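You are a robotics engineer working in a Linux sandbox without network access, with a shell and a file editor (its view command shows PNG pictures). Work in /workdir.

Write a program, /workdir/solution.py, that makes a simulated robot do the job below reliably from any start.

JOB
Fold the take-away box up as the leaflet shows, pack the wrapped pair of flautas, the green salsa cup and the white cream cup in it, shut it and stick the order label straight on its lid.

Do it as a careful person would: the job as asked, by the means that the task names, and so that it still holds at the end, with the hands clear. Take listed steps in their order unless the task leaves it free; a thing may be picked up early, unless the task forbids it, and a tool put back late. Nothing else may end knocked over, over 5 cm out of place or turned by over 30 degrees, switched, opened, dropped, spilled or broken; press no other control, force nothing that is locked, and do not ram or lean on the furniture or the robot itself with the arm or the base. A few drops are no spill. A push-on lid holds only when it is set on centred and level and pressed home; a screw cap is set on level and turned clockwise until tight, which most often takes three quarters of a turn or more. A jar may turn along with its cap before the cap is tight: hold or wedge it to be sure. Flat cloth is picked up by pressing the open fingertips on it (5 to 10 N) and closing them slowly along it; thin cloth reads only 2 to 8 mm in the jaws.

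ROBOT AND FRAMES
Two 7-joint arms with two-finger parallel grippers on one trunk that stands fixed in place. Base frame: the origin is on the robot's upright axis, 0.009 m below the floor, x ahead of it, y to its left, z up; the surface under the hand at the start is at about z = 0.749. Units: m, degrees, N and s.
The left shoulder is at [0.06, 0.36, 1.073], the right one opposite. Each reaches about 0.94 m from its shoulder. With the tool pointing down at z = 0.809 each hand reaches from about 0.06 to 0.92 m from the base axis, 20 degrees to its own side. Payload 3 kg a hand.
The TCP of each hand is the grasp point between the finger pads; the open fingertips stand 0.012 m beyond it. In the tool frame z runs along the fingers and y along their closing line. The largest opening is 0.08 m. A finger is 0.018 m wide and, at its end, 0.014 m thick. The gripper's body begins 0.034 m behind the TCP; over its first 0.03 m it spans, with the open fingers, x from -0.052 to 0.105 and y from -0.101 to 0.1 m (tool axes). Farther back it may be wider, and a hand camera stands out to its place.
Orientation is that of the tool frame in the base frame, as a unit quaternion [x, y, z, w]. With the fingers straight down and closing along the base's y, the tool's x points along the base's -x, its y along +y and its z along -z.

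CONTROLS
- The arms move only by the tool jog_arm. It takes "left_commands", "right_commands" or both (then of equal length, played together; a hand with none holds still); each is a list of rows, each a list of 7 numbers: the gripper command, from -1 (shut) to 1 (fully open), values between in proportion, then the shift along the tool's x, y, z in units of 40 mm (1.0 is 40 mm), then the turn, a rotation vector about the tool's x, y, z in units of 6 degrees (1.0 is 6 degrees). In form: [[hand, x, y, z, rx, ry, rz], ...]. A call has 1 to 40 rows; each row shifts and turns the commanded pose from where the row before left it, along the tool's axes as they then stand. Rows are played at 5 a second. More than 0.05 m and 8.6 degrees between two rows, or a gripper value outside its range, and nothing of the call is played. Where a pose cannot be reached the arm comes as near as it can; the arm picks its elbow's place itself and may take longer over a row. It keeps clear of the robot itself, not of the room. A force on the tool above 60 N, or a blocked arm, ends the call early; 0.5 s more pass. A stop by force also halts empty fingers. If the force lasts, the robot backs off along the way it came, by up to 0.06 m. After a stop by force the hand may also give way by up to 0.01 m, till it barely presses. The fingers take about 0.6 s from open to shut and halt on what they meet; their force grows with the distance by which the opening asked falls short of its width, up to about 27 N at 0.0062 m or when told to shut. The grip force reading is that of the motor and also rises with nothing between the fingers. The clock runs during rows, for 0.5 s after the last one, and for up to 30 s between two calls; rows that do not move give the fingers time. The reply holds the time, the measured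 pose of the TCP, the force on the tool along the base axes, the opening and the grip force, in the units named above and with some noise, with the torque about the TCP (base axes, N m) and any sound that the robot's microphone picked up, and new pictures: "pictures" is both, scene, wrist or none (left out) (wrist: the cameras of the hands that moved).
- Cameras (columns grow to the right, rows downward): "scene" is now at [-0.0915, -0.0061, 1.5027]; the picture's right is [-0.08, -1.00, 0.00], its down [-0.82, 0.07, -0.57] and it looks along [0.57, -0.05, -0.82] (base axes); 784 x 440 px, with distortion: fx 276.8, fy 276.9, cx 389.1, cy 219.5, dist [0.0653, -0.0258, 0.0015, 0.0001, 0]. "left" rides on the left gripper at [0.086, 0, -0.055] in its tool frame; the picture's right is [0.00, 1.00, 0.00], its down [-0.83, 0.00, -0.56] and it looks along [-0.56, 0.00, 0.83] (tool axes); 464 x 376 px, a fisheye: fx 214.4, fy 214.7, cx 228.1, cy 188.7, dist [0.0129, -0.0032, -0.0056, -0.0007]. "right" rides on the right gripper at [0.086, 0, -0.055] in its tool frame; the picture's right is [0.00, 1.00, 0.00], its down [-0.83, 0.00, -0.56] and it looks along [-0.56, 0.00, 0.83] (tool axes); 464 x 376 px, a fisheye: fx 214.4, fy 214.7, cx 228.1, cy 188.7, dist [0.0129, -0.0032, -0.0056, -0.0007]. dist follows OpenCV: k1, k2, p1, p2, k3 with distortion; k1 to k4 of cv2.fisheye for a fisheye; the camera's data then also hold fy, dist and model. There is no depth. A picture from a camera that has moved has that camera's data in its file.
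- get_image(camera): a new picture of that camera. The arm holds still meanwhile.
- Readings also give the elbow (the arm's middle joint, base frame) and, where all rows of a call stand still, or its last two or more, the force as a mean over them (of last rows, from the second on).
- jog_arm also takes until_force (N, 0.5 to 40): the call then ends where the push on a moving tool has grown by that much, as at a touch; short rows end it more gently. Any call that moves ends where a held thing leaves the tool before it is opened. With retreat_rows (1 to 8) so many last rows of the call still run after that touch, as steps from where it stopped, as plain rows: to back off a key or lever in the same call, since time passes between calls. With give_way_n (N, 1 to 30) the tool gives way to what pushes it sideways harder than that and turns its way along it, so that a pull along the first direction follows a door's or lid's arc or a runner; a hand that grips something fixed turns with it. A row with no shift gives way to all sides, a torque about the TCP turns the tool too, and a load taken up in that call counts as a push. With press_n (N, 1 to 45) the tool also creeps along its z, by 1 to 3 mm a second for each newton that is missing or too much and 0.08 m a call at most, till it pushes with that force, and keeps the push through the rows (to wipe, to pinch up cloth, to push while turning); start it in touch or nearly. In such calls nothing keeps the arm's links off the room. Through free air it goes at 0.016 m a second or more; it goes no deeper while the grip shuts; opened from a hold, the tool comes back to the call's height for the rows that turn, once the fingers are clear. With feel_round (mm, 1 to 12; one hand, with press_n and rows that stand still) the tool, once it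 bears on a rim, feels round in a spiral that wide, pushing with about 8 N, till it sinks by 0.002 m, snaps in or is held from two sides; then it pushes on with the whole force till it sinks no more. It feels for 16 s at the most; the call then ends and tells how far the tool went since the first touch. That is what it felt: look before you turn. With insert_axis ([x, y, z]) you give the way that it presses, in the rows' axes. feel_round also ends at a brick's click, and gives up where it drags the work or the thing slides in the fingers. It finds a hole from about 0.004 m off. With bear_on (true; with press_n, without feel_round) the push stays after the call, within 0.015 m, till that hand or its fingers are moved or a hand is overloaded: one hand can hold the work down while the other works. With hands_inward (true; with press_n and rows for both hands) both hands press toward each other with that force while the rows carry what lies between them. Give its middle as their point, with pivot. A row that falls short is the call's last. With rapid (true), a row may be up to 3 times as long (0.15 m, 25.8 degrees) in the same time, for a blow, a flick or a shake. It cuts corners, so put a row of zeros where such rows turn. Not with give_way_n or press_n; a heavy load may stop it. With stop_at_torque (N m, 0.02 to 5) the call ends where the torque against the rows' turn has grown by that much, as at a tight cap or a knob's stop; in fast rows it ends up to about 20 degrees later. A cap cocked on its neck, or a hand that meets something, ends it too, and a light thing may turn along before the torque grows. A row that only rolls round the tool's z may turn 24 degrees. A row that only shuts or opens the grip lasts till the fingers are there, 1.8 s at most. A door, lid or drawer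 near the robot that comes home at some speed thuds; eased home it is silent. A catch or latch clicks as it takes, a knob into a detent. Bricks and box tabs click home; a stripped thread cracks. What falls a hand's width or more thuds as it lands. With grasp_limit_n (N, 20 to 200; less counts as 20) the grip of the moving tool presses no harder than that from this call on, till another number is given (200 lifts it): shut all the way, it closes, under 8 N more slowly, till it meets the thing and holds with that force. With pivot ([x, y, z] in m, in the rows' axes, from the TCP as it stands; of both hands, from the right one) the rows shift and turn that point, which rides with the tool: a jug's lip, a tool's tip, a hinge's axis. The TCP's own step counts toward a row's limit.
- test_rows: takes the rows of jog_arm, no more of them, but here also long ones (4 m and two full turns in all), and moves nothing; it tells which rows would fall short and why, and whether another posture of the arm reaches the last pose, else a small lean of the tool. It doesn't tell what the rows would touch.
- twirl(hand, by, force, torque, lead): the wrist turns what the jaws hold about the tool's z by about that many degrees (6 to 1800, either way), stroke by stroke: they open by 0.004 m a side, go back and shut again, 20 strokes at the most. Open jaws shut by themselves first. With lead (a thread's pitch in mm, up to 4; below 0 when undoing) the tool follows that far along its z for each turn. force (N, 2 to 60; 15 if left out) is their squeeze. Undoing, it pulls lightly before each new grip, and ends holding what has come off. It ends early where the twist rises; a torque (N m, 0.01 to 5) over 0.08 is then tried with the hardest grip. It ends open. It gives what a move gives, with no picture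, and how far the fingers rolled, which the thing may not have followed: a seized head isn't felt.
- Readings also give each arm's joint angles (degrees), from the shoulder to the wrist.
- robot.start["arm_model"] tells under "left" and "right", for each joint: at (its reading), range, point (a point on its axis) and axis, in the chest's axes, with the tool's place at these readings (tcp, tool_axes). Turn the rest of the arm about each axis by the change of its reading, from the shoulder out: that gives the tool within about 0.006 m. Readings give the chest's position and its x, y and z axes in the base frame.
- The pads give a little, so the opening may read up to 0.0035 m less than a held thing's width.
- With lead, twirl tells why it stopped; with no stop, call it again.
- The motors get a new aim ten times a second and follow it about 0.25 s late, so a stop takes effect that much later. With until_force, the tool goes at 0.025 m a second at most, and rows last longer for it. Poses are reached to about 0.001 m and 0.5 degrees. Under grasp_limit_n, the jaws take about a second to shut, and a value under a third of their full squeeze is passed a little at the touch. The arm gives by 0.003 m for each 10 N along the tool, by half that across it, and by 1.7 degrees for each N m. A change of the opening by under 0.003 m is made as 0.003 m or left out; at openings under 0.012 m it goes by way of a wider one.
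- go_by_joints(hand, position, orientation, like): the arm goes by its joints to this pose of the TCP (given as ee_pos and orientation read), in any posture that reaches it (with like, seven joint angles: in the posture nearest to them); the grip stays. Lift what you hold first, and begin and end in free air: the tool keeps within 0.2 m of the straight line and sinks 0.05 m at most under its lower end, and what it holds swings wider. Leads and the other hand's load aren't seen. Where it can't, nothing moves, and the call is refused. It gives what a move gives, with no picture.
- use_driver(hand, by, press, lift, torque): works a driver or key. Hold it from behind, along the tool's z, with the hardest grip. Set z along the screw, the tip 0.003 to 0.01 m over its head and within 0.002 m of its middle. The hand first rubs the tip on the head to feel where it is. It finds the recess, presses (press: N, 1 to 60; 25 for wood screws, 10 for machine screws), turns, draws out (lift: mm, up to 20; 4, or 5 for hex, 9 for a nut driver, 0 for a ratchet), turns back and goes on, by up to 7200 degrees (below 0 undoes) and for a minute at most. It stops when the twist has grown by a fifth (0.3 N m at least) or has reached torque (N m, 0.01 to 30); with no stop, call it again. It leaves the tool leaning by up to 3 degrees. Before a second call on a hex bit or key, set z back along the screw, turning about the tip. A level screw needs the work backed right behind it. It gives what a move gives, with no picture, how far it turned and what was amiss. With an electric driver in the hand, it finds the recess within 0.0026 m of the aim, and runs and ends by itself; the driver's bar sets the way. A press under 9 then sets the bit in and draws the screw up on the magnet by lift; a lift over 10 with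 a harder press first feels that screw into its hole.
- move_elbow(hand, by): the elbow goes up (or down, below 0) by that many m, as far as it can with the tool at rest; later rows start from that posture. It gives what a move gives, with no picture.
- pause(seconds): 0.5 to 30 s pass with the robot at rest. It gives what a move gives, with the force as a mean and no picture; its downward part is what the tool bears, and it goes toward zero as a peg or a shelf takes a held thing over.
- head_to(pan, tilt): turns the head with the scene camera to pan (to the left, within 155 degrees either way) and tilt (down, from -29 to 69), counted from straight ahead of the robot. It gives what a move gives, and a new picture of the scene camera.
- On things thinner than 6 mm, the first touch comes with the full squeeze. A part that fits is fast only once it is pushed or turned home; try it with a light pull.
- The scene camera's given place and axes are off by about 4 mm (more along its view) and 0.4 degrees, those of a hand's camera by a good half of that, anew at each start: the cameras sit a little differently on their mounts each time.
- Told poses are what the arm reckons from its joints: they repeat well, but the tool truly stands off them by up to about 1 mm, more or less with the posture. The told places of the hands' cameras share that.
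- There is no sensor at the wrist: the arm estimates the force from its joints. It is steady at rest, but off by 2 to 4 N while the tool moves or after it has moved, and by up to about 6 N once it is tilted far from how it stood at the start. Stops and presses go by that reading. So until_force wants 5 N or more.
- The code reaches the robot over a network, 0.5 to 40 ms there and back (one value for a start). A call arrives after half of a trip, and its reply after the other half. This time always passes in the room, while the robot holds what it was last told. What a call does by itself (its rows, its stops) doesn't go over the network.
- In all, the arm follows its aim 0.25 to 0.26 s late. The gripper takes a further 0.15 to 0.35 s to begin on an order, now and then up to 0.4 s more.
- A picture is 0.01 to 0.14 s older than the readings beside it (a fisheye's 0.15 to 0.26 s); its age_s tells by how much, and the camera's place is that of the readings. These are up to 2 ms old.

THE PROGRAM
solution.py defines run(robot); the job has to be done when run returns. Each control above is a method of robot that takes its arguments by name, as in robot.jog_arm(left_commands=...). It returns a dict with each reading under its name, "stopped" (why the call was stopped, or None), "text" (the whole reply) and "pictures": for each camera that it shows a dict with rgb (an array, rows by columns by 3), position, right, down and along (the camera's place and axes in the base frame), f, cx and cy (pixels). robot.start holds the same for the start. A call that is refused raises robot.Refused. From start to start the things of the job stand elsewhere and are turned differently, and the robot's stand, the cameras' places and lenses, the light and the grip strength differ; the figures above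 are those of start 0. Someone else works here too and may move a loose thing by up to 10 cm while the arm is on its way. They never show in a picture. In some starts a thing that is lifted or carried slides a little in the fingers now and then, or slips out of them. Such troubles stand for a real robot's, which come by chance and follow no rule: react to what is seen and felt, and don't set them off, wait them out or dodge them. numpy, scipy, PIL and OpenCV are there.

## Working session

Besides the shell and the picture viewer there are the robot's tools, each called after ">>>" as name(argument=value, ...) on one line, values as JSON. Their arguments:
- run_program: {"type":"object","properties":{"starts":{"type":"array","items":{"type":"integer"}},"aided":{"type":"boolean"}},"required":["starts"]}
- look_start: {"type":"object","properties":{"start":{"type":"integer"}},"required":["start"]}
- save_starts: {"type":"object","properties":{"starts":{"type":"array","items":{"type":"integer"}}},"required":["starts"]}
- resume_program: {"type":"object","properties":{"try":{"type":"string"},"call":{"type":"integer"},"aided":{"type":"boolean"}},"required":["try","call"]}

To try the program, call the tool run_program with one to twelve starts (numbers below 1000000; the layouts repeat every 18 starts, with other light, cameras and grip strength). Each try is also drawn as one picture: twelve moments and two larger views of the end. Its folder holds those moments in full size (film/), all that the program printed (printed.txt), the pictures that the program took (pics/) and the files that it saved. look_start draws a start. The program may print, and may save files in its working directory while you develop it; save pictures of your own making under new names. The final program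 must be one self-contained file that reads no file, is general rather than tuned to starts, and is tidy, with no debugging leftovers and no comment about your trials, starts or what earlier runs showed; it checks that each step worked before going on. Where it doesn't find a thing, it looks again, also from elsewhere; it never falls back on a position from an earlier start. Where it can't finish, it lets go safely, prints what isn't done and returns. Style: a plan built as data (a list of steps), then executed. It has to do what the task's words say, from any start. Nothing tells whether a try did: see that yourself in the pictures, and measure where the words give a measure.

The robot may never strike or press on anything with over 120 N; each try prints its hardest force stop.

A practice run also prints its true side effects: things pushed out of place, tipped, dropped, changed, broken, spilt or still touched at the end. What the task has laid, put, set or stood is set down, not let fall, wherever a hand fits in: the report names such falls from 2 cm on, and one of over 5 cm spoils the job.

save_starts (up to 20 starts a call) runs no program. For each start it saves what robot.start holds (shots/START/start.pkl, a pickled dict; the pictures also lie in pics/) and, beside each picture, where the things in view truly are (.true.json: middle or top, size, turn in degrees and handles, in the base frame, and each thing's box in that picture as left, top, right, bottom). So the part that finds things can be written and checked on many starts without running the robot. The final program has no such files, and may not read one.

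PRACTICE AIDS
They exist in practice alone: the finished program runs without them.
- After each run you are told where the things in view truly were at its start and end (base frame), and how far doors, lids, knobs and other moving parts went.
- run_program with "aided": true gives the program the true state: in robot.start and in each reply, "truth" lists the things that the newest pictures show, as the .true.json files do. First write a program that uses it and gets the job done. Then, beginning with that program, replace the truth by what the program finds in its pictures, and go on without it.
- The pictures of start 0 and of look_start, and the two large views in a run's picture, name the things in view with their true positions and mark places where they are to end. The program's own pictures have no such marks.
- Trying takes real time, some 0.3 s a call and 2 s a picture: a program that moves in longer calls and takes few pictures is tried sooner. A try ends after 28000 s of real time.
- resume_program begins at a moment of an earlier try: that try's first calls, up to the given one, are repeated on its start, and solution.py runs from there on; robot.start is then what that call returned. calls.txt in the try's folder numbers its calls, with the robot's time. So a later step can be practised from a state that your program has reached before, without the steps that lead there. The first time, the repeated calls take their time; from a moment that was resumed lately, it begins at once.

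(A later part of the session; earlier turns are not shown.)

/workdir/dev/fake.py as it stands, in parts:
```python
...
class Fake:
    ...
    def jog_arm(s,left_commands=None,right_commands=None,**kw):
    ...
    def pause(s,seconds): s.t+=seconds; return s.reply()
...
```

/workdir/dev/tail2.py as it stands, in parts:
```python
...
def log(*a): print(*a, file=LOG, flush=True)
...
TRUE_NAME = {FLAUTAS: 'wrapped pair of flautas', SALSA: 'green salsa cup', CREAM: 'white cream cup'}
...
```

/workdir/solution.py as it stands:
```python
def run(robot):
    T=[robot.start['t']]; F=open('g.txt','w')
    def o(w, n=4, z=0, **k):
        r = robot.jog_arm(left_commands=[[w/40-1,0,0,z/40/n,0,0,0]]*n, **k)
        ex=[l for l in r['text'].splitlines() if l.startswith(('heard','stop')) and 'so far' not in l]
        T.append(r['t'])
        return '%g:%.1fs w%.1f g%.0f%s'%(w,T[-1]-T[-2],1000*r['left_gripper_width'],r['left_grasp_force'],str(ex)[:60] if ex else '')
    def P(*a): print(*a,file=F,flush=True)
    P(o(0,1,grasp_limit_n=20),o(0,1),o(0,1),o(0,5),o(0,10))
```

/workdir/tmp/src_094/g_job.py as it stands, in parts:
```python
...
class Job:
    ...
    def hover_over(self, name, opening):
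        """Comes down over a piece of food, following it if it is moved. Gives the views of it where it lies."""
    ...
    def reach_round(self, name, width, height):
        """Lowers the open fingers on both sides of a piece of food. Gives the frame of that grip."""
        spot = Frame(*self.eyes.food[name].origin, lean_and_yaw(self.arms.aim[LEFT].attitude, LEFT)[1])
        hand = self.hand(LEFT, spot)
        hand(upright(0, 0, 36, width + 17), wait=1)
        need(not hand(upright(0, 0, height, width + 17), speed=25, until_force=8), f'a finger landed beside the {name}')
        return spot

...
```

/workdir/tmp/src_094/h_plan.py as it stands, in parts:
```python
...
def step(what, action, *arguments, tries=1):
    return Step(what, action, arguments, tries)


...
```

```bash
cd /workdir; cat $(ls -d runs/* | tail -1)/g.txt; ls runs | grep -E "^07[345]"; for d in runs/074* runs/075*; do echo $d; cat $d/printed.txt | head -40; grep -E " g[0-9]" $d/log.txt | head -60; done
```

```text
0:2.1s w42.8 g12 0:0.7s w40.0 g16 0:0.7s w38.2 g17 0:1.6s w36.0 g17 0:2.5s w36.0 g17
073_start0
073_start1
073_start12
073_start13
073_start2
073_start5
074_start12
074_start13
074_start3
075_start3
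runs/074_start12
CURVE salsa cup 59.0 1:1.0/0.1 0:0.1/0.0 -1:-0.5/1.6 -2:-0.9/3.7 (lift 25.0 g3.9) -3:-1.0/4.8 -4:-1.2/6.7 -5:-1.6/8.0 -6:-1.8/11.5
CURVE cream cup 59.0 1:1.0/0.8 0:0.1/0.1 -1:-1.0/0.1 -2:-1.8/0.0 (lift -1.0 g0.1) -3:-2.8/0.3 -4:-3.9/0.0 -5:-5.0/0.0 -6:-5.8/0.6
CURVE flautas 50.0 2:2.1/0.0 0:0.2/0.1 -2:-0.4/3.5 (lift 24.0 g3.5) -3:-0.8/6.8 -4:-1.2/8.9 -6:-1.5/14.0
runs/074_start13
CURVE salsa cup 52.0 1:0.9/0.1 0:0.1/0.1 -1:-1.0/0.6 -2:-2.9/2.9 (lift 27.1 g3.4) -3:-3.1/3.8 -4:-4.5/0.1 -5:-5.3/0.0 -6:-6.1/0.7
CURVE flautas 50.0 2:2.1/0.1 0:0.2/0.0 -2:-0.9/6.3 (lift 27.1 g6.4) -3:-1.1/8.5 -4:-1.4/11.9 -6:-1.7/16.5
runs/074_start3
CURVE salsa cup 50.0 1:0.9/0.1 0:0.2/0.0 -1:-3.5/15.4 -2:-3.6/17.8 (lift 24.2 g17.6) -3:-1.5/5.2 -4:-2.1/6.7 -5:-2.7/9.2 -6:-3.1/10.6
CURVE cream cup 50.0 1:0.9/0.0 0:0.0/0.2 -1:-0.4/1.1 -2:-1.2/3.4 (lift 25.2 g2.8) -3:-1.5/3.6 -4:-2.1/6.0 -5:-2.7/9.3 -6:-3.1/10.8
CURVE flautas 50.0 2:2.1/0.0 0:0.0/0.4 -2:-0.8/2.7 (lift 24.2 g2.5) -3:-1.5/6.0 -4:-1.7/8.2 -6:-2.3/12.2
runs/075_start3
```

```bash
cd /workdir; ls runs/075_start3 | grep -v look; grep -vE "^ t[0-9]|look|err" runs/075_start3/log.txt | cut -c1-400 | head -40; grep -n "def exp\|def curve" -A28 runs/075_start3/solution.py | tail -40; grep -h "CURVE" runs/073*/log.txt | cut -c1-300
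```

```text
calls.txt
film
film.png
joints.txt
log.txt
pics
printed.txt
solution.py
state00.pkl
state01.pkl
== 0 survey the table @0
   edge [258.  -50.  736.7] 6.5
== 1 curve @12
CURVE {'name': 'green salsa cup', 'centre': [0.408, 0.286, 0.757], 'size': [0.05, 0.05, 0.026], 'yaw': 85.0, 'tilt': 0, 'foot_top_z': [0.745, 0.77]}
CURVE salsa cup 20 -1.0:-0.4/1.7 -1.5:-3.6/16.5 -2.0:-3.6/17.9 -3.0:-1.5/4.6 -4.5:-2.3/7.0
CURVE salsa cup 17 -1.0:-0.4/1.2 -1.5:-0.6/2.2 -2.0:-1.0/3.3 -3.0:-1.5/5.1 -4.5:-2.3/8.8
CURVE salsa cup 15 -1.0:-0.4/2.0 -1.5:-0.8/1.8 -2.0:-3.6/17.1 -3.0:-1.5/4.7 -4.5:-2.5/7.7
CURVE salsa cup 13 -1.0:-3.3/16.2 -1.5:-3.5/17.4 -2.0:-1.2/3.0 -3.0:-1.4/3.8 -4.5:-2.1/7.6
CURVE salsa cup 10 -1.0:-0.4/1.0 -1.5:-0.8/1.9 -2.0:-1.0/3.3 -3.0:-1.5/5.5 -4.5:-2.3/8.9
CURVE salsa cup 6 -1.0:-0.4/1.8 -1.5:-0.4/1.8 -2.0:-1.2/4.8 -3.0:-1.4/6.3 -4.5:-1.9/10.2
CURVE salsa cup 3 -1.0:-1.0/0.0 -1.5:-1.9/0.1 -2.0:-1.9/0.1 -3.0:-2.9/0.2 -4.5:-3.8/2.4
CURVE {'name': 'white cream cup', 'centre': [0.415, 0.367, 0.757], 'size': [0.05, 0.05, 0.026], 'yaw': 85.0, 'tilt': 0, 'foot_top_z': [0.745, 0.77]}
CURVE cream cup 20 -1.0:-0.4/1.0 -1.5:-0.8/1.8 -2.0:-1.7/0.0 -3.0:-2.7/0.0 -4.5:-3.6/2.5
CURVE cream cup 17 -1.0:-0.6/0.0 -1.5:-1.5/0.1 -2.0:-1.5/0.1 -3.0:-2.7/0.0 -4.5:-3.5/2.7
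CURVE cream cup 15 -1.0:-0.4/0.1 -1.5:-1.5/0.0 -2.0:-2.5/0.1 -3.0:-2.5/0.0 -4.5:-3.5/2.2
CURVE cream cup 13 -1.0:-0.4/0.0 -1.5:-1.5/0.0 -2.0:-2.5/0.1 -3.0:-2.5/0.0 -4.5:-3.5/2.7
CURVE cream cup 10 -1.0:-0.4/0.1 -1.5:-1.5/0.1 -2.0:-2.5/0.0 -3.0:-2.5/0.0 -4.5:-3.5/2.9
CURVE cream cup 6 -1.0:-1.4/0.1 -1.5:-1.4/0.1 -2.0:-2.3/0.0 -3.0:-2.9/1.4 -4.5:-3.5/3.2
CURVE cream cup 3 -1.0:-1.4/0.1 -1.5:-1.4/0.1 -2.0:-2.3/0.0 -3.0:-3.5/0.0 -4.5:-4.4/0.1
END box[0 -0 1] y0 t0
1414:def curve(job):
1415-    A,E,R=job.arms,job.eyes,job.robot
1416-    for name in (SALSA,CREAM):
1417-        A.move({LEFT:[looking_at(LEFT,E.board.mean(0),E.box.origin[2]+190)]}); V=E.look('left')
1418-        for o,f in E.food.items(): E.food[o]=E.find_food(V,o,f.origin,190)
1419-        t=R.all[TRUE_NAME[name]]; D=1000*t['size'][1]; spot=Frame(*E.food[name].origin[:2],1000*t['foot_top_z'][0],job.grip_yaw(name))
1420-        go=lambda z,w,**k: Arms.move(A,{LEFT:[upright(0,0,z,w)]},spot,**k)
1421-        go(60,76); log('CURVE',t)
1422-        for z in (20,17,15,13,10,6,3):
1423-            go(z,D+8,speed=60); out=[]
1424-            for d in (-1,-1.5,-2,-3,-4.5):
1425-                go(z,D+6,wait=2); go(z,D+d,wait=4)
1426-                out.append('%.1f:%.1f/%.1f%s'%(d,A.width(LEFT)-D,A.reading['left_grasp_force'],'CRACK' if 'crack' in A.reading['text'] else ''))
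1427-            log('CURVE',name,z,' '.join(out)); go(z,D+8,wait=2)
1428-        go(z,76,wait=3); R.get_image(camera='left'); go(80,76)
1429-PLAN=[PLAN[0],('curve',curve)]
```

```bash
cd /workdir
cat dev/build.py; cat > tmp/e101.py <<'E'
def curve(job):
    A,E,R=job.arms,job.eyes,job.robot
    E.box.origin[2]=1000*R.all[TRUE_NAME[FLAUTAS]]['foot_top_z'][0]-8
    job.hover_over(FLAUTAS,70); job.reach_round(FLAUTAS,50,8)
    T=[A.reading['t']]
    def o(w,n=1,**k):
        r=R.jog_arm(left_commands=[[w/40-1,0,0,0,0,0,0]]*n,**k); T.append(r['t'])
        ex=''.join(k[0].upper() for k in ('crack','left the tool','heard') if k in r['text'])
        return '%.1fs %.1f/%.1f%s'%(T[-1]-T[-2],1000*r['left_gripper_width'],r['left_grasp_force'],ex)
    for w,n in ((50,2),(48,4),(47,4),(46,3),(48,1),(45,1),(44,1),(48,1),(49,4),(48,1)):
        s=[]
        for k in range(n):
            o(57); o(w+4); s.append(o(w)+'>'+o(w,3)[5:])
        log('CURVE',w,' | '.join(s))
    o(70)
PLAN=[PLAN[0],step('curve',curve)]
E
python dev/build.py trust= exp=tmp/e101.py
```

```text
"""usage: build.py [last=N] [from=RUN:STEP] [verbose=a-b,c] [trust=box,food,label]"""
import sys,glob,base64,pickle
o=dict(a.split('=') for a in sys.argv[1:]); first=0; st=''
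if 'from' in o:
    r,first=o['from'].split(':'); first=int(first); d=sorted(glob.glob('/workdir/runs/'+r+'*'))[0]; b=open(d+'/state%02d.pkl'%first,'rb').read(); st=base64.b64encode(b).decode(); print('resume',d.split('/')[-1],'call',pickle.loads(b)[0])
vb=[i for p in o.get('verbose','').split(',') if p for i in range(int(p.split('-')[0]),int(p.split('-')[-1])+1)]
src=''.join(open(f).read() for f in sorted(glob.glob('/workdir/src/*.py')))+open('/workdir/dev/tail2.py').read()
src+='\nFIRST, LAST, VERBOSE, TRUST, STATE = %r\n'%((first,int(o.get('last',99)),vb,o.get('trust','box,food,label').split(','),st),)
open('/workdir/solution.py','w').write(src+(open(o['exp']).read() if 'exp' in o else ''))
```

>>> run_program(starts=[63,57,7,54,58], aided=true)

```text
start 63: the program ran to its end; ended at 127 s after 115 calls; force stops 0; side effects: order flautas broken; picture: runs/101_start63/film.png
truly, at the start (base frame, m): take-away box middle [0.531, 0.013, 0.749], turned -56.0 degrees; wrapped pair of flautas middle [0.447, 0.337, 0.768], turned 107.0 degrees; take-away box inside top [0.534, 0.015, 0.75], turned -56.0 degrees; green salsa cup middle [0.552, 0.327, 0.767], turned 107.0 degrees; white cream cup middle [0.53, 0.402, 0.767], turned 107.0 degrees; order label middle [0.5, -0.428, 0.822], turned -59.0 degrees; take-away box right inner wall middle [0.641, -0.153, 0.749], turned to 0.0 degrees (shut 90.0, open 0.0); take-away box right wall top middle [0.622, -0.124, 0.749], turned to 0.0 degrees (shut 90.0, open 0.0); take-away box right outer wall middle [0.603, -0.095, 0.749], turned to 0.0 degrees (shut 90.0, open 0.0); take-away box right front ear middle [0.522, -0.139, 0.749], turned to -0.0 degrees (shut 90.0, open 0.0); pink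 prep board middle [0.501, 0.353, 0.751], turned 107.0 degrees; take-away box left lid wing middle [0.624, 0.208, 0.749], turned to 0.0 degrees (shut 90.0, open 0.0); take-away box right back ear middle [0.675, -0.038, 0.749], turned to 0.0 degrees (shut 90.0, open 0.0); box leaflet middle [0.896, -0.093, 0.88], turned -101.0 degrees; take-away box left back ear middle [0.54, 0.166, 0.749], turned to 0.0 degrees (shut 90.0, open 0.0); label feeder middle [0.523, -0.415, 0.785], turned -59.0 degrees
truly, at the end (base frame, m): take-away box middle [0.531, 0.013, 0.749], turned -56.0 degrees; wrapped pair of flautas middle [0.447, 0.337, 0.768], turned 106.0 degrees; take-away box inside top [0.534, 0.015, 0.75], turned -56.0 degrees; green salsa cup middle [0.552, 0.327, 0.767], turned 107.0 degrees; white cream cup middle [0.53, 0.402, 0.767], turned 107.0 degrees; order label middle [0.5, -0.428, 0.822], turned -59.0 degrees; pink prep board middle [0.502, 0.353, 0.751], turned 107.0 degrees; take-away box left inner wall middle [0.421, 0.179, 0.749], turned to 0.0 degrees (shut 90.0, open 0.0); take-away box left wall top middle [0.44, 0.151, 0.749], turned to 0.0 degrees (shut 90.0, open 0.0); take-away box right outer wall middle [0.603, -0.095, 0.749], turned to 0.0 degrees (shut 90.0, open 0.0); take-away box right wall top middle [0.622, -0.124, 0.749], turned to 0.0 degrees (shut 90.0, open 0.0); take-away box left back ear middle [0.54, 0.166, 0.749], turned to 0.0 degrees (shut 90.0, open 0.0); take-away box right inner wall middle [0.641, -0.153, 0.749], turned to 0.0 degrees (shut 90.0, open 0.0); take-away box right front ear middle [0.522, -0.139, 0.749], turned to -0.0 degrees (shut 90.0, open 0.0); take-away box left outer wall middle [0.459, 0.122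, 0.749], turned to 0.0 degrees (shut 90.0, open 0.0); take-away box right back ear middle [0.675, -0.038, 0.749], turned to 0.0 degrees (shut 90.0, open 0.0)
truly, parts that move: take-away box right inner wall turns from 90 (shut) to 0 (open) degrees: 0 at the start, 0 to 0 on the way, 0 at the end; take-away box right wall top turns from 90 (shut) to 0 (open) degrees: 0 at the start, 0 to 0 on the way, 0 at the end; take-away box right outer wall turns from 90 (shut) to 0 (open) degrees: 0 at the start, 0 to 0 on the way, 0 at the end; take-away box right front ear turns from 90 (shut) to 0 (open) degrees: -0 at the start, -0 to -0 on the way, -0 at the end; take-away box left lid wing turns from 90 (shut) to 0 (open) degrees: 0 at the start, 0 to 0 on the way, 0 at the end; take-away box right back ear turns from 90 (shut) to 0 (open) degrees: 0 at the start, 0 to 0 on the way, 0 at the end; take-away box left back ear turns from 90 (shut) to 0 (open) degrees: 0 at the start, 0 to 0 on the way, 0 at the end; take-away box left inner wall turns from 90 (shut) to 0 (open) degrees: 0 at the start, 0 to 0 on the way, 0 at the end

start 57: the program ran to its end; ended at 127 s after 112 calls; force stops 0; side effects: order flautas broken; picture: runs/101_start57/film.png
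truly, at the start (base frame, m): take-away box middle [0.405, -0.004, 0.738], turned -112.0 degrees; wrapped pair of flautas middle [0.313, 0.335, 0.758], turned 85.0 degrees; take-away box inside top [0.408, -0.006, 0.74], turned -112.0 degrees; green salsa cup middle [0.408, 0.286, 0.757], turned 85.0 degrees; white cream cup middle [0.415, 0.367, 0.757], turned 85.0 degrees; order label middle [0.51, -0.446, 0.812], turned -47.0 degrees; take-away box right lid wing middle [0.535, -0.176, 0.738], turned to 0.0 degrees (shut 90.0, open 0.0); take-away box lid middle [0.576, -0.073, 0.738], turned to -0.0 degrees (shut 90.0, open 0.0); take-away box tuck flap middle [0.657, -0.106, 0.738], turned to -0.0 degrees (shut 90.0, open 0.0); take-away box right back ear middle [0.444, -0.152, 0.738], turned to 0.0 degrees (shut 90.0, open 0.0); take-away box back wall middle [0.491, -0.039, 0.738], turned to -0.0 degrees (shut 90.0, open 0.0); take-away box left lid wing middle [0.618, 0.029, 0.738], turned to 0.0 degrees (shut 90.0, open 0.0); striped tortilla cloth middle [0.578, 0.501, 0.755], its own corners [[0.688, 0.477, 0.741], [0.628, 0.551, 0.743], [0.534, 0.468, 0.744], [0.616, 0.501, 0.759]], 19% lying open; pink prep board middle [0.37, 0.33, 0.741], turned 85.0 degrees; take-away box right outer wall middle [0.356, -0.125, 0.738], turned to 0.0 degrees (shut 90.0, open 0.0); label feeder middle [0.529, -0.428, 0.774], turned -47.0 degrees
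truly, at the end (base frame, m): take-away box middle [0.405, -0.004, 0.738], turned -112.0 degrees; wrapped pair of flautas middle [0.315, 0.335, 0.758], turned 85.0 degrees; take-away box inside top [0.408, -0.006, 0.74], turned -112.0 degrees; green salsa cup middle [0.408, 0.286, 0.757], turned 85.0 degrees; white cream cup middle [0.415, 0.367, 0.757], turned 85.0 degrees; order label middle [0.51, -0.446, 0.812], turned -47.0 degrees; pink prep board middle [0.37, 0.33, 0.741], turned 85.0 degrees; take-away box right back ear middle [0.444, -0.152, 0.738], turned to 0.0 degrees (shut 90.0, open 0.0); take-away box right lid wing middle [0.535, -0.176, 0.738], turned to 0.0 degrees (shut 90.0, open 0.0); take-away box left front ear middle [0.365, 0.144, 0.738], turned to -0.0 degrees (shut 90.0, open 0.0); take-away box right outer wall middle [0.356, -0.125, 0.738], turned to 0.0 degrees (shut 90.0, open 0.0); take-away box right wall top middle [0.343, -0.157, 0.738], turned to 0.0 degrees (shut 90.0, open 0.0); take-away box left inner wall middle [0.479, 0.181, 0.738], turned to 0.0 degrees (shut 90.0, open 0.0); take-away box back wall middle [0.491, -0.039, 0.738], turned to -0.0 degrees (shut 90.0, open 0.0); take-away box lid middle [0.576, -0.073, 0.738], turned to -0.0 degrees (shut 90.0, open 0.0); take-away box right inner wall middle [0.33, -0.189, 0.738], turned to 0.0 degrees (shut 90.0, open 0.0)
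truly, parts that move: take-away box right lid wing turns from 90 (shut) to 0 (open) degrees: 0 at the start, 0 to 0 on the way, 0 at the end; take-away box lid turns from 90 (shut) to 0 (open) degrees: -0 at the start, -0 to -0 on the way, -0 at the end; take-away box tuck flap turns from 90 (shut) to 0 (open) degrees: -0 at the start, -0 to -0 on the way, -0 at the end; take-away box right back ear turns from 90 (shut) to 0 (open) degrees: 0 at the start, 0 to 0 on the way, 0 at the end; take-away box back wall turns from 90 (shut) to 0 (open) degrees: -0 at the start, -0 to -0 on the way, -0 at the end; take-away box left lid wing turns from 90 (shut) to 0 (open) degrees: 0 at the start, 0 to 0 on the way, 0 at the end; take-away box right outer wall turns from 90 (shut) to 0 (open) degrees: 0 at the start, 0 to 0 on the way, 0 at the end; take-away box left inner wall turns from 90 (shut) to 0 (open) degrees: 0 at the start, 0 to 0 on the way, 0 at the end

start 7: the program ran to its end; ended at 125 s after 115 calls; force stops 0; side effects: order flautas broken; picture: runs/101_start7/film.png
truly, at the start (base frame, m): take-away box middle [0.571, -0.103, 0.742], turned -148.0 degrees; wrapped pair of flautas middle [0.519, 0.273, 0.761], turned 2.0 degrees; take-away box inside top [0.573, -0.106, 0.743], turned -148.0 degrees; green salsa cup middle [0.48, 0.174, 0.761], turned 2.0 degrees; white cream cup middle [0.565, 0.177, 0.761], turned 2.0 degrees; order label middle [0.439, -0.562, 0.815], turned -115.0 degrees; pink prep board middle [0.521, 0.217, 0.744], turned 2.0 degrees; take-away box lid middle [0.668, -0.26, 0.742], turned to 0.0 degrees (shut 90.0, open 0.0); take-away box back wall middle [0.62, -0.182, 0.742], turned to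 -0.0 degrees (shut 90.0, open 0.0); take-away box right lid wing middle [0.574, -0.318, 0.742], turned to 0.0 degrees (shut 90.0, open 0.0); take-away box right back ear middle [0.515, -0.245, 0.742], turned to 0.0 degrees (shut 90.0, open 0.0); take-away box tuck flap middle [0.714, -0.335, 0.742], turned to -0.0 degrees (shut 90.0, open 0.0); take-away box left front ear middle [0.627, 0.04, 0.742], turned to -0.0 degrees (shut 90.0, open 0.0); take-away box left lid wing middle [0.762, -0.203, 0.742], turned to 0.0 degrees (shut 90.0, open 0.0); take-away box right outer wall middle [0.46, -0.171, 0.742], turned to 0.0 degrees (shut 90.0, open 0.0); take-away box left back ear middle [0.723, -0.117, 0.742], turned to 0.0 degrees (shut 90.0, open 0.0)
truly, at the end (base frame, m): take-away box middle [0.571, -0.103, 0.742], turned -148.0 degrees; wrapped pair of flautas middle [0.519, 0.273, 0.761], turned 2.0 degrees; take-away box inside top [0.573, -0.106, 0.743], turned -148.0 degrees; green salsa cup middle [0.48, 0.174, 0.761], turned 2.0 degrees; white cream cup middle [0.565, 0.177, 0.761], turned 2.0 degrees; order label middle [0.439, -0.562, 0.815], turned -115.0 degrees; pink prep board middle [0.521, 0.217, 0.744], turned 2.0 degrees; take-away box right lid wing middle [0.574, -0.318, 0.742], turned to 0.0 degrees (shut 90.0, open 0.0); take-away box lid middle [0.668, -0.26, 0.742], turned to 0.0 degrees (shut 90.0, open 0.0); take-away box tuck flap middle [0.714, -0.335, 0.742], turned to -0.0 degrees (shut 90.0, open 0.0); take-away box back wall middle [0.62, -0.182, 0.742], turned to -0.0 degrees (shut 90.0, open 0.0); take-away box right back ear middle [0.515, -0.245, 0.742], turned to 0.0 degrees (shut 90.0, open 0.0); take-away box left lid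 wing middle [0.762, -0.203, 0.742], turned to 0.0 degrees (shut 90.0, open 0.0); take-away box left front ear middle [0.627, 0.04, 0.742], turned to -0.0 degrees (shut 90.0, open 0.0); take-away box right outer wall middle [0.46, -0.171, 0.742], turned to 0.0 degrees (shut 90.0, open 0.0); take-away box left back ear middle [0.723, -0.117, 0.742], turned to 0.0 degrees (shut 90.0, open 0.0)
truly, parts that move: take-away box lid turns from 90 (shut) to 0 (open) degrees: 0 at the start, 0 to 0 on the way, 0 at the end; take-away box back wall turns from 90 (shut) to 0 (open) degrees: -0 at the start, -0 to -0 on the way, -0 at the end; take-away box right lid wing turns from 90 (shut) to 0 (open) degrees: 0 at the start, 0 to 0 on the way, 0 at the end; take-away box right back ear turns from 90 (shut) to 0 (open) degrees: 0 at the start, 0 to 0 on the way, 0 at the end; take-away box tuck flap turns from 90 (shut) to 0 (open) degrees: -0 at the start, -0 to -0 on the way, -0 at the end; take-away box left front ear turns from 90 (shut) to 0 (open) degrees: -0 at the start, -0 to -0 on the way, -0 at the end; take-away box left lid wing turns from 90 (shut) to 0 (open) degrees: 0 at the start, 0 to 0 on the way, 0 at the end; take-away box right outer wall turns from 90 (shut) to 0 (open) degrees: 0 at the start, 0 to 0 on the way, 0 at the end

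start 54: the program ran to its end; ended at 127 s after 112 calls; force stops 0; side effects: order flautas broken; picture: runs/101_start54/film.png
truly, at the start (base frame, m): take-away box middle [0.387, -0.082, 0.75], turned -80.0 degrees; wrapped pair of flautas middle [0.486, 0.282, 0.77], turned -81.0 degrees; take-away box inside top [0.391, -0.081, 0.752], turned -80.0 degrees; green salsa cup middle [0.379, 0.308, 0.769], turned -81.0 degrees; white cream cup middle [0.393, 0.223, 0.769], turned -81.0 degrees; order label middle [0.407, -0.47, 0.824], turned -85.0 degrees; pink prep board middle [0.428, 0.272, 0.753], turned -81.0 degrees; striped tortilla cloth middle [0.624, 0.428, 0.767], its own corners [[0.728, 0.387, 0.753], [0.68, 0.469, 0.755], [0.574, 0.402, 0.756], [0.661, 0.422, 0.771]], 19% lying open; take-away box right back ear middle [0.498, -0.187, 0.75], turned to 0.0 degrees (shut 90.0, open 0.0); take-away box right lid wing middle [0.588, -0.159, 0.75], turned to 0.0 degrees (shut 90.0, open 0.0); take-away box left lid wing middle [0.551, 0.059, 0.75], turned to 0.0 degrees (shut 90.0, open 0.0); take-away box left back ear middle [0.456, 0.054, 0.75], turned to 0.0 degrees (shut 90.0, open 0.0); take-away box left inner wall middle [0.353, 0.115, 0.75], turned to 0.0 degrees (shut 90.0, open 0.0); take-away box right outer wall middle [0.409, -0.21, 0.75], turned to 0.0 degrees (shut 90.0, open 0.0); take-away box right wall top middle [0.415, -0.244, 0.75], turned to 0.0 degrees (shut 90.0, open 0.0); take-away box back wall middle [0.478, -0.066, 0.75], turned to -0.0 degrees (shut 90.0, open 0.0)
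truly, at the end (base frame, m): take-away box middle [0.387, -0.082, 0.75], turned -80.0 degrees; wrapped pair of flautas middle [0.488, 0.282, 0.77], turned -82.0 degrees; take-away box inside top [0.391, -0.081, 0.752], turned -80.0 degrees; green salsa cup middle [0.379, 0.308, 0.769], turned -81.0 degrees; white cream cup middle [0.393, 0.223, 0.769], turned -81.0 degrees; order label middle [0.407, -0.47, 0.824], turned -85.0 degrees; pink prep board middle [0.428, 0.272, 0.753], turned -81.0 degrees; take-away box right back ear middle [0.498, -0.187, 0.75], turned to 0.0 degrees (shut 90.0, open 0.0); take-away box right wall top middle [0.415, -0.244, 0.75], turned to 0.0 degrees (shut 90.0, open 0.0); take-away box right outer wall middle [0.409, -0.21, 0.75], turned to 0.0 degrees (shut 90.0, open 0.0); take-away box right inner wall middle [0.42, -0.278, 0.75], turned to 0.0 degrees (shut 90.0, open 0.0); striped tortilla cloth middle [0.624, 0.428, 0.767], its own corners [[0.728, 0.387, 0.753], [0.68, 0.469, 0.755], [0.574, 0.402, 0.756], [0.661, 0.422, 0.771]], 19% lying open; take-away box left inner wall middle [0.353, 0.115, 0.75], turned to 0.0 degrees (shut 90.0, open 0.0); take-away box right lid wing middle [0.588, -0.159, 0.75], turned to 0.0 degrees (shut 90.0, open 0.0); take-away box left back ear middle [0.456, 0.054, 0.75], turned to 0.0 degrees (shut 90.0, open 0.0); take-away box left lid wing middle [0.551, 0.059, 0.75], turned to 0.0 degrees (shut 90.0, open 0.0)
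truly, parts that move: take-away box right back ear turns from 90 (shut) to 0 (open) degrees: 0 at the start, 0 to 0 on the way, 0 at the end; take-away box right lid wing turns from 90 (shut) to 0 (open) degrees: 0 at the start, 0 to 0 on the way, 0 at the end; take-away box left lid wing turns from 90 (shut) to 0 (open) degrees: 0 at the start, 0 to 0 on the way, 0 at the end; take-away box left back ear turns from 90 (shut) to 0 (open) degrees: 0 at the start, 0 to 0 on the way, 0 at the end; take-away box left inner wall turns from 90 (shut) to 0 (open) degrees: 0 at the start, 0 to 0 on the way, 0 at the end; take-away box right outer wall turns from 90 (shut) to 0 (open) degrees: 0 at the start, 0 to 0 on the way, 0 at the end; take-away box right wall top turns from 90 (shut) to 0 (open) degrees: 0 at the start, 0 to 0 on the way, 0 at the end; take-away box back wall turns from 90 (shut) to 0 (open) degrees: -0 at the start, -0 to -0 on the way, -0 at the end

start 58: the program ran to its end; ended at 124 s after 112 calls; force stops 0; side effects: none; picture: runs/101_start58/film.png
truly, at the start (base frame, m): take-away box middle [0.425, -0.015, 0.746], turned -76.0 degrees; wrapped pair of flautas middle [0.558, 0.384, 0.766], turned -82.0 degrees; take-away box inside top [0.429, -0.014, 0.747], turned -76.0 degrees; green salsa cup middle [0.46, 0.411, 0.765], turned -82.0 degrees; white cream cup middle [0.47, 0.332, 0.765], turned -82.0 degrees; order label middle [0.485, -0.372, 0.819], turned -89.0 degrees; take-away box right back ear middle [0.544, -0.112, 0.746], turned to 0.0 degrees (shut 90.0, open 0.0); take-away box back wall middle [0.516, 0.007, 0.746], turned to -0.0 degrees (shut 90.0, open 0.0); take-away box right lid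 wing middle [0.632, -0.078, 0.746], turned to 0.0 degrees (shut 90.0, open 0.0); take-away box lid middle [0.604, 0.029, 0.746], turned to -0.0 degrees (shut 90.0, open 0.0); take-away box right outer wall middle [0.456, -0.141, 0.746], turned to 0.0 degrees (shut 90.0, open 0.0); take-away box right wall top middle [0.465, -0.175, 0.746], turned to 0.0 degrees (shut 90.0, open 0.0); take-away box right inner wall middle [0.473, -0.209, 0.746], turned to 0.0 degrees (shut 90.0, open 0.0); take-away box left back ear middle [0.485, 0.126, 0.746], turned to 0.0 degrees (shut 90.0, open 0.0); take-away box tuck flap middle [0.689, 0.05, 0.746], turned to -0.0 degrees (shut 90.0, open 0.0); take-away box right front ear middle [0.365, -0.156, 0.746], turned to -0.0 degrees (shut 90.0, open 0.0)
truly, at the end (base frame, m): take-away box middle [0.425, -0.015, 0.746], turned -76.0 degrees; wrapped pair of flautas middle [0.559, 0.385, 0.766], turned -82.0 degrees; take-away box inside top [0.429, -0.014, 0.747], turned -76.0 degrees; green salsa cup middle [0.46, 0.411, 0.765], turned -82.0 degrees; white cream cup middle [0.47, 0.332, 0.765], turned -82.0 degrees; order label middle [0.485, -0.372, 0.819], turned -89.0 degrees; pink prep board middle [0.504, 0.377, 0.748], turned -82.0 degrees; take-away box right wall top middle [0.465, -0.175, 0.746], turned to 0.0 degrees (shut 90.0, open 0.0); take-away box right outer wall middle [0.456, -0.141, 0.746], turned to 0.0 degrees (shut 90.0, open 0.0); take-away box right back ear middle [0.544, -0.112, 0.746], turned to 0.0 degrees (shut 90.0, open 0.0); take-away box right inner wall middle [0.473, -0.209, 0.746], turned to 0.0 degrees (shut 90.0, open 0.0); striped tortilla cloth middle [0.73, 0.521, 0.762], its own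 corners [[0.833, 0.476, 0.748], [0.788, 0.56, 0.751], [0.68, 0.497, 0.752], [0.767, 0.514, 0.767]], 19% lying open; take-away box right front ear middle [0.365, -0.156, 0.746], turned to -0.0 degrees (shut 90.0, open 0.0); take-away box right lid wing middle [0.632, -0.078, 0.746], turned to 0.0 degrees (shut 90.0, open 0.0); take-away box back wall middle [0.516, 0.007, 0.746], turned to -0.0 degrees (shut 90.0, open 0.0); take-away box left lid wing middle [0.579, 0.136, 0.746], turned to 0.0 degrees (shut 90.0, open 0.0)
truly, parts that move: take-away box right back ear turns from 90 (shut) to 0 (open) degrees: 0 at the start, 0 to 0 on the way, 0 at the end; take-away box back wall turns from 90 (shut) to 0 (open) degrees: -0 at the start, -0 to -0 on the way, -0 at the end; take-away box right lid wing turns from 90 (shut) to 0 (open) degrees: 0 at the start, 0 to 0 on the way, 0 at the end; take-away box lid turns from 90 (shut) to 0 (open) degrees: -0 at the start, -0 to -0 on the way, -0 at the end; take-away box right outer wall turns from 90 (shut) to 0 (open) degrees: 0 at the start, 0 to 0 on the way, 0 at the end; take-away box right wall top turns from 90 (shut) to 0 (open) degrees: 0 at the start, 0 to 0 on the way, 0 at the end; take-away box right inner wall turns from 90 (shut) to 0 (open) degrees: 0 at the start, 0 to 0 on the way, 0 at the end; take-away box left back ear turns from 90 (shut) to 0 (open) degrees: 0 at the start, 0 to 0 on the way, 0 at the end
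```

```bash
cd /workdir; for d in runs/101*; do echo $d; grep -h "CURVE\|TROUBLE" $d/log.txt | cut -c7-300; done
```

```text
runs/101_start54
50 1.2s 50.2/0.5>50.2/0.2 | 1.1s 50.2/0.4>50.2/0.1
48 0.9s 48.5/3.1>48.5/2.6 | 1.2s 48.2/4.1>48.2/4.2 | 1.0s 47.3/7.7L>47.3/8.0 | 1.2s 47.3/8.2L>47.3/8.7
47 0.9s 48.0/4.6>48.0/4.8 | 1.2s 48.0/5.3>48.0/5.7 | 1.2s 47.8/5.3>47.8/5.5 | 1.2s 47.8/6.0>47.8/5.7
46 1.6s 47.3/8.6>47.3/8.1 | 0.9s 47.5/6.4>47.5/7.0 | 1.2s 46.1/18.9>45.6/0.3L
48 1.2s 48.0/1.0>48.0/0.8
45 0.9s 46.3/6.9>46.3/6.6
44 1.1s 45.4/12.2>45.4/12.1
48 1.0s 42.2/22.1>48.2/0.2
49 0.9s 49.2/0.0>49.2/0.0 | 1.1s 49.2/0.0>49.2/0.0 | 1.1s 49.2/0.1>49.2/0.1 | 1.3s 49.2/0.1>49.2/0.1
48 1.1s 48.2/0.0>48.2/0.1
runs/101_start57
50 1.2s 50.0/0.3>50.0/0.4 | 0.9s 50.0/0.1>50.0/0.1
48 1.3s 47.7/7.7L>47.7/8.0 | 1.3s 48.3/4.2>48.3/4.3 | 1.1s 47.7/6.6L>47.7/7.3 | 1.2s 48.5/4.1>48.5/3.8
47 1.2s 47.5/8.9>47.5/9.1 | 1.3s 42.0/24.2L>46.8/0.0 | 1.2s 46.8/0.0>46.8/0.0 | 1.3s 46.8/0.1>46.8/0.1
46 1.2s 46.0/0.1>46.0/0.1 | 1.2s 46.0/0.0>46.0/0.1 | 1.3s 46.0/0.1>46.0/0.0
48 1.3s 47.9/0.1>47.9/0.1
45 1.2s 45.1/1.4>45.1/0.8
44 0.9s 43.3/8.2>43.3/7.9
48 1.2s 48.3/0.0>48.3/0.1
49 0.9s 49.3/0.0>49.3/0.1 | 0.9s 49.3/0.0>49.3/0.1 | 0.9s 49.3/0.1>49.3/0.1 | 1.0s 49.3/0.0>49.3/0.1
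48 0.9s 48.3/0.1>48.3/0.0
runs/101_start58
50 1.2s 50.1/0.2>50.1/0.3 | 1.0s 50.1/0.1>50.1/0.1
48 1.1s 48.9/2.5>49.0/2.5 | 1.3s 48.9/2.5>48.9/2.4 | 1.2s 48.9/2.2>48.9/2.3 | 1.2s 48.9/2.5>48.9/2.6
47 1.2s 48.4/4.0>48.4/4.5 | 1.1s 48.6/3.8>48.6/3.8 | 1.3s 48.3/4.2>48.3/4.8 | 1.2s 48.6/3.2>48.6/3.3
46 1.0s 47.7/7.3>47.7/7.3 | 1.0s 47.7/6.8>47.7/7.3 | 1.1s 47.7/7.0>47.7/7.0
48 1.2s 48.9/2.7>48.9/3.2
45 1.1s 47.5/8.3>47.5/8.2
44 1.1s 47.0/11.3>47.0/11.3
48 1.1s 48.9/2.6>48.9/2.0
49 1.3s 49.4/1.3>49.4/1.4 | 1.4s 48.4/4.2>48.4/4.5 | 1.0s 48.4/3.8>48.4/4.0 | 1.0s 48.4/4.0>48.4/3.6
48 0.9s 47.7/8.3>45.8/19.6L
runs/101_start63
50 1.3s 50.0/0.0>50.0/0.4 | 0.9s 50.0/0.2>50.0/0.2
48 1.0s 47.9/3.7L>47.9/4.5 | 1.2s 48.2/2.7>48.2/2.3 | 1.1s 47.5/4.1L>47.5/4.1 | 1.3s 48.2/2.1>48.2/3.0
47 1.2s 47.2/6.3L>47.2/6.3 | 1.4s 47.2/5.4>47.2/5.2 | 1.3s 47.2/5.1>47.2/5.0 | 1.1s 41.0/15.1L>46.8/0.1
46 1.2s 45.7/0.0>45.7/0.0 | 1.4s 45.7/0.1>45.7/0.0 | 1.3s 45.7/0.0>45.7/0.0
48 1.2s 47.9/0.0>47.9/0.0
45 1.2s 44.6/0.0>44.6/0.0
44 1.2s 44.3/1.0>44.3/2.1
48 1.1s 48.2/0.1>48.2/0.0
49 0.9s 49.3/0.0>49.3/0.1 | 1.1s 49.3/0.1>49.3/0.1 | 1.1s 49.3/0.0>49.3/0.0 | 1.0s 49.3/0.0>49.3/0.2
48 1.1s 48.2/0.0>48.2/0.1
runs/101_start7
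50 1.2s 49.9/0.2>49.9/0.4 | 1.1s 50.1/0.1>50.1/0.2
48 1.1s 48.4/2.7>48.4/2.0 | 1.1s 47.5/4.6>47.5/4.2 | 1.2s 48.1/2.8L>48.1/2.9 | 1.1s 46.6/9.4L>46.6/9.8
47 1.2s 47.5/4.4>47.5/4.5 | 1.2s 47.5/4.5>47.5/4.3 | 1.2s 47.3/5.7>47.3/5.1 | 1.4s 46.6/8.2L>46.6/8.1
46 1.2s 46.6/8.2>46.6/8.6 | 1.5s 46.5/4.3L>46.5/5.0 | 1.2s 46.5/4.2>46.5/4.5
48 1.0s 46.6/4.4>46.6/4.2
45 1.6s 41.4/28.1L>45.3/0.2
44 0.9s 44.2/0.3>44.2/0.0
48 0.9s 48.3/0.1>48.3/0.0
49 0.9s 49.3/0.1>49.3/0.1 | 0.9s 49.3/0.1>49.3/0.1 | 0.9s 49.3/0.1>49.3/0.0 | 1.1s 49.3/0.1>49.3/0.1
48 1.1s 48.3/0.2>48.3/0.0
```

```bash
cd /workdir
cat > tmp/e102.py <<'E'
def curve(job):
    A,E,R=job.arms,job.eyes,job.robot
    E.box.origin[2]=1000*R.all[TRUE_NAME[FLAUTAS]]['foot_top_z'][0]-8
    job.hover_over(FLAUTAS,70); job.reach_round(FLAUTAS,50,8)
    def rd(r): return 1000*r['left_gripper_width'],r['left_grasp_force'],'L' if 'left the tool' in r['text'] else ''
    def o(w,n=1,dz=0,right=False,**k):
        if right: k['right_commands']=[[1,0,0,(-1)**i/20,0,0,0] for i in range(n)]
        return rd(R.jog_arm(left_commands=[[w/40-1,0,0,(-1)**i*dz/40,0,0,0] for i in range(n)],**k))
    def roll(w,n,a): return rd(R.jog_arm(left_commands=[[w/40-1,0,0,0,0,0,(-1)**i*a/6] for i in range(n)]))
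    order=47
    for name,f in (('shift',lambda w:o(w,2,1.0)),('shift6',lambda w:o(w,6,0.3)),('right',lambda w:o(w,6,right=True)),('limit',lambda w:o(w,3,grasp_limit_n=20)),('plain',lambda w:o(w,3,grasp_limit_n=200))):
        s=[]
        for k in range(16):
            o(order+7); w,g,L=f(order); w2,g2,_=rd(R.pause(seconds=1.0))
            s.append('%.1f/%.0f%s'%(w-order,g,L)+('>%.1f/%.0f'%(w2-order,g2) if abs(w2-w)>.25 else ''))
            if g2<2.5: order-=2 if g2<1 else 1; s.append('[%d]'%order)
        log('CURVE',name,' '.join(s))
    o(70)
PLAN=[PLAN[0],step('curve',curve)]
E
python dev/build.py trust= exp=tmp/e102.py
```

```text
(no output)
```

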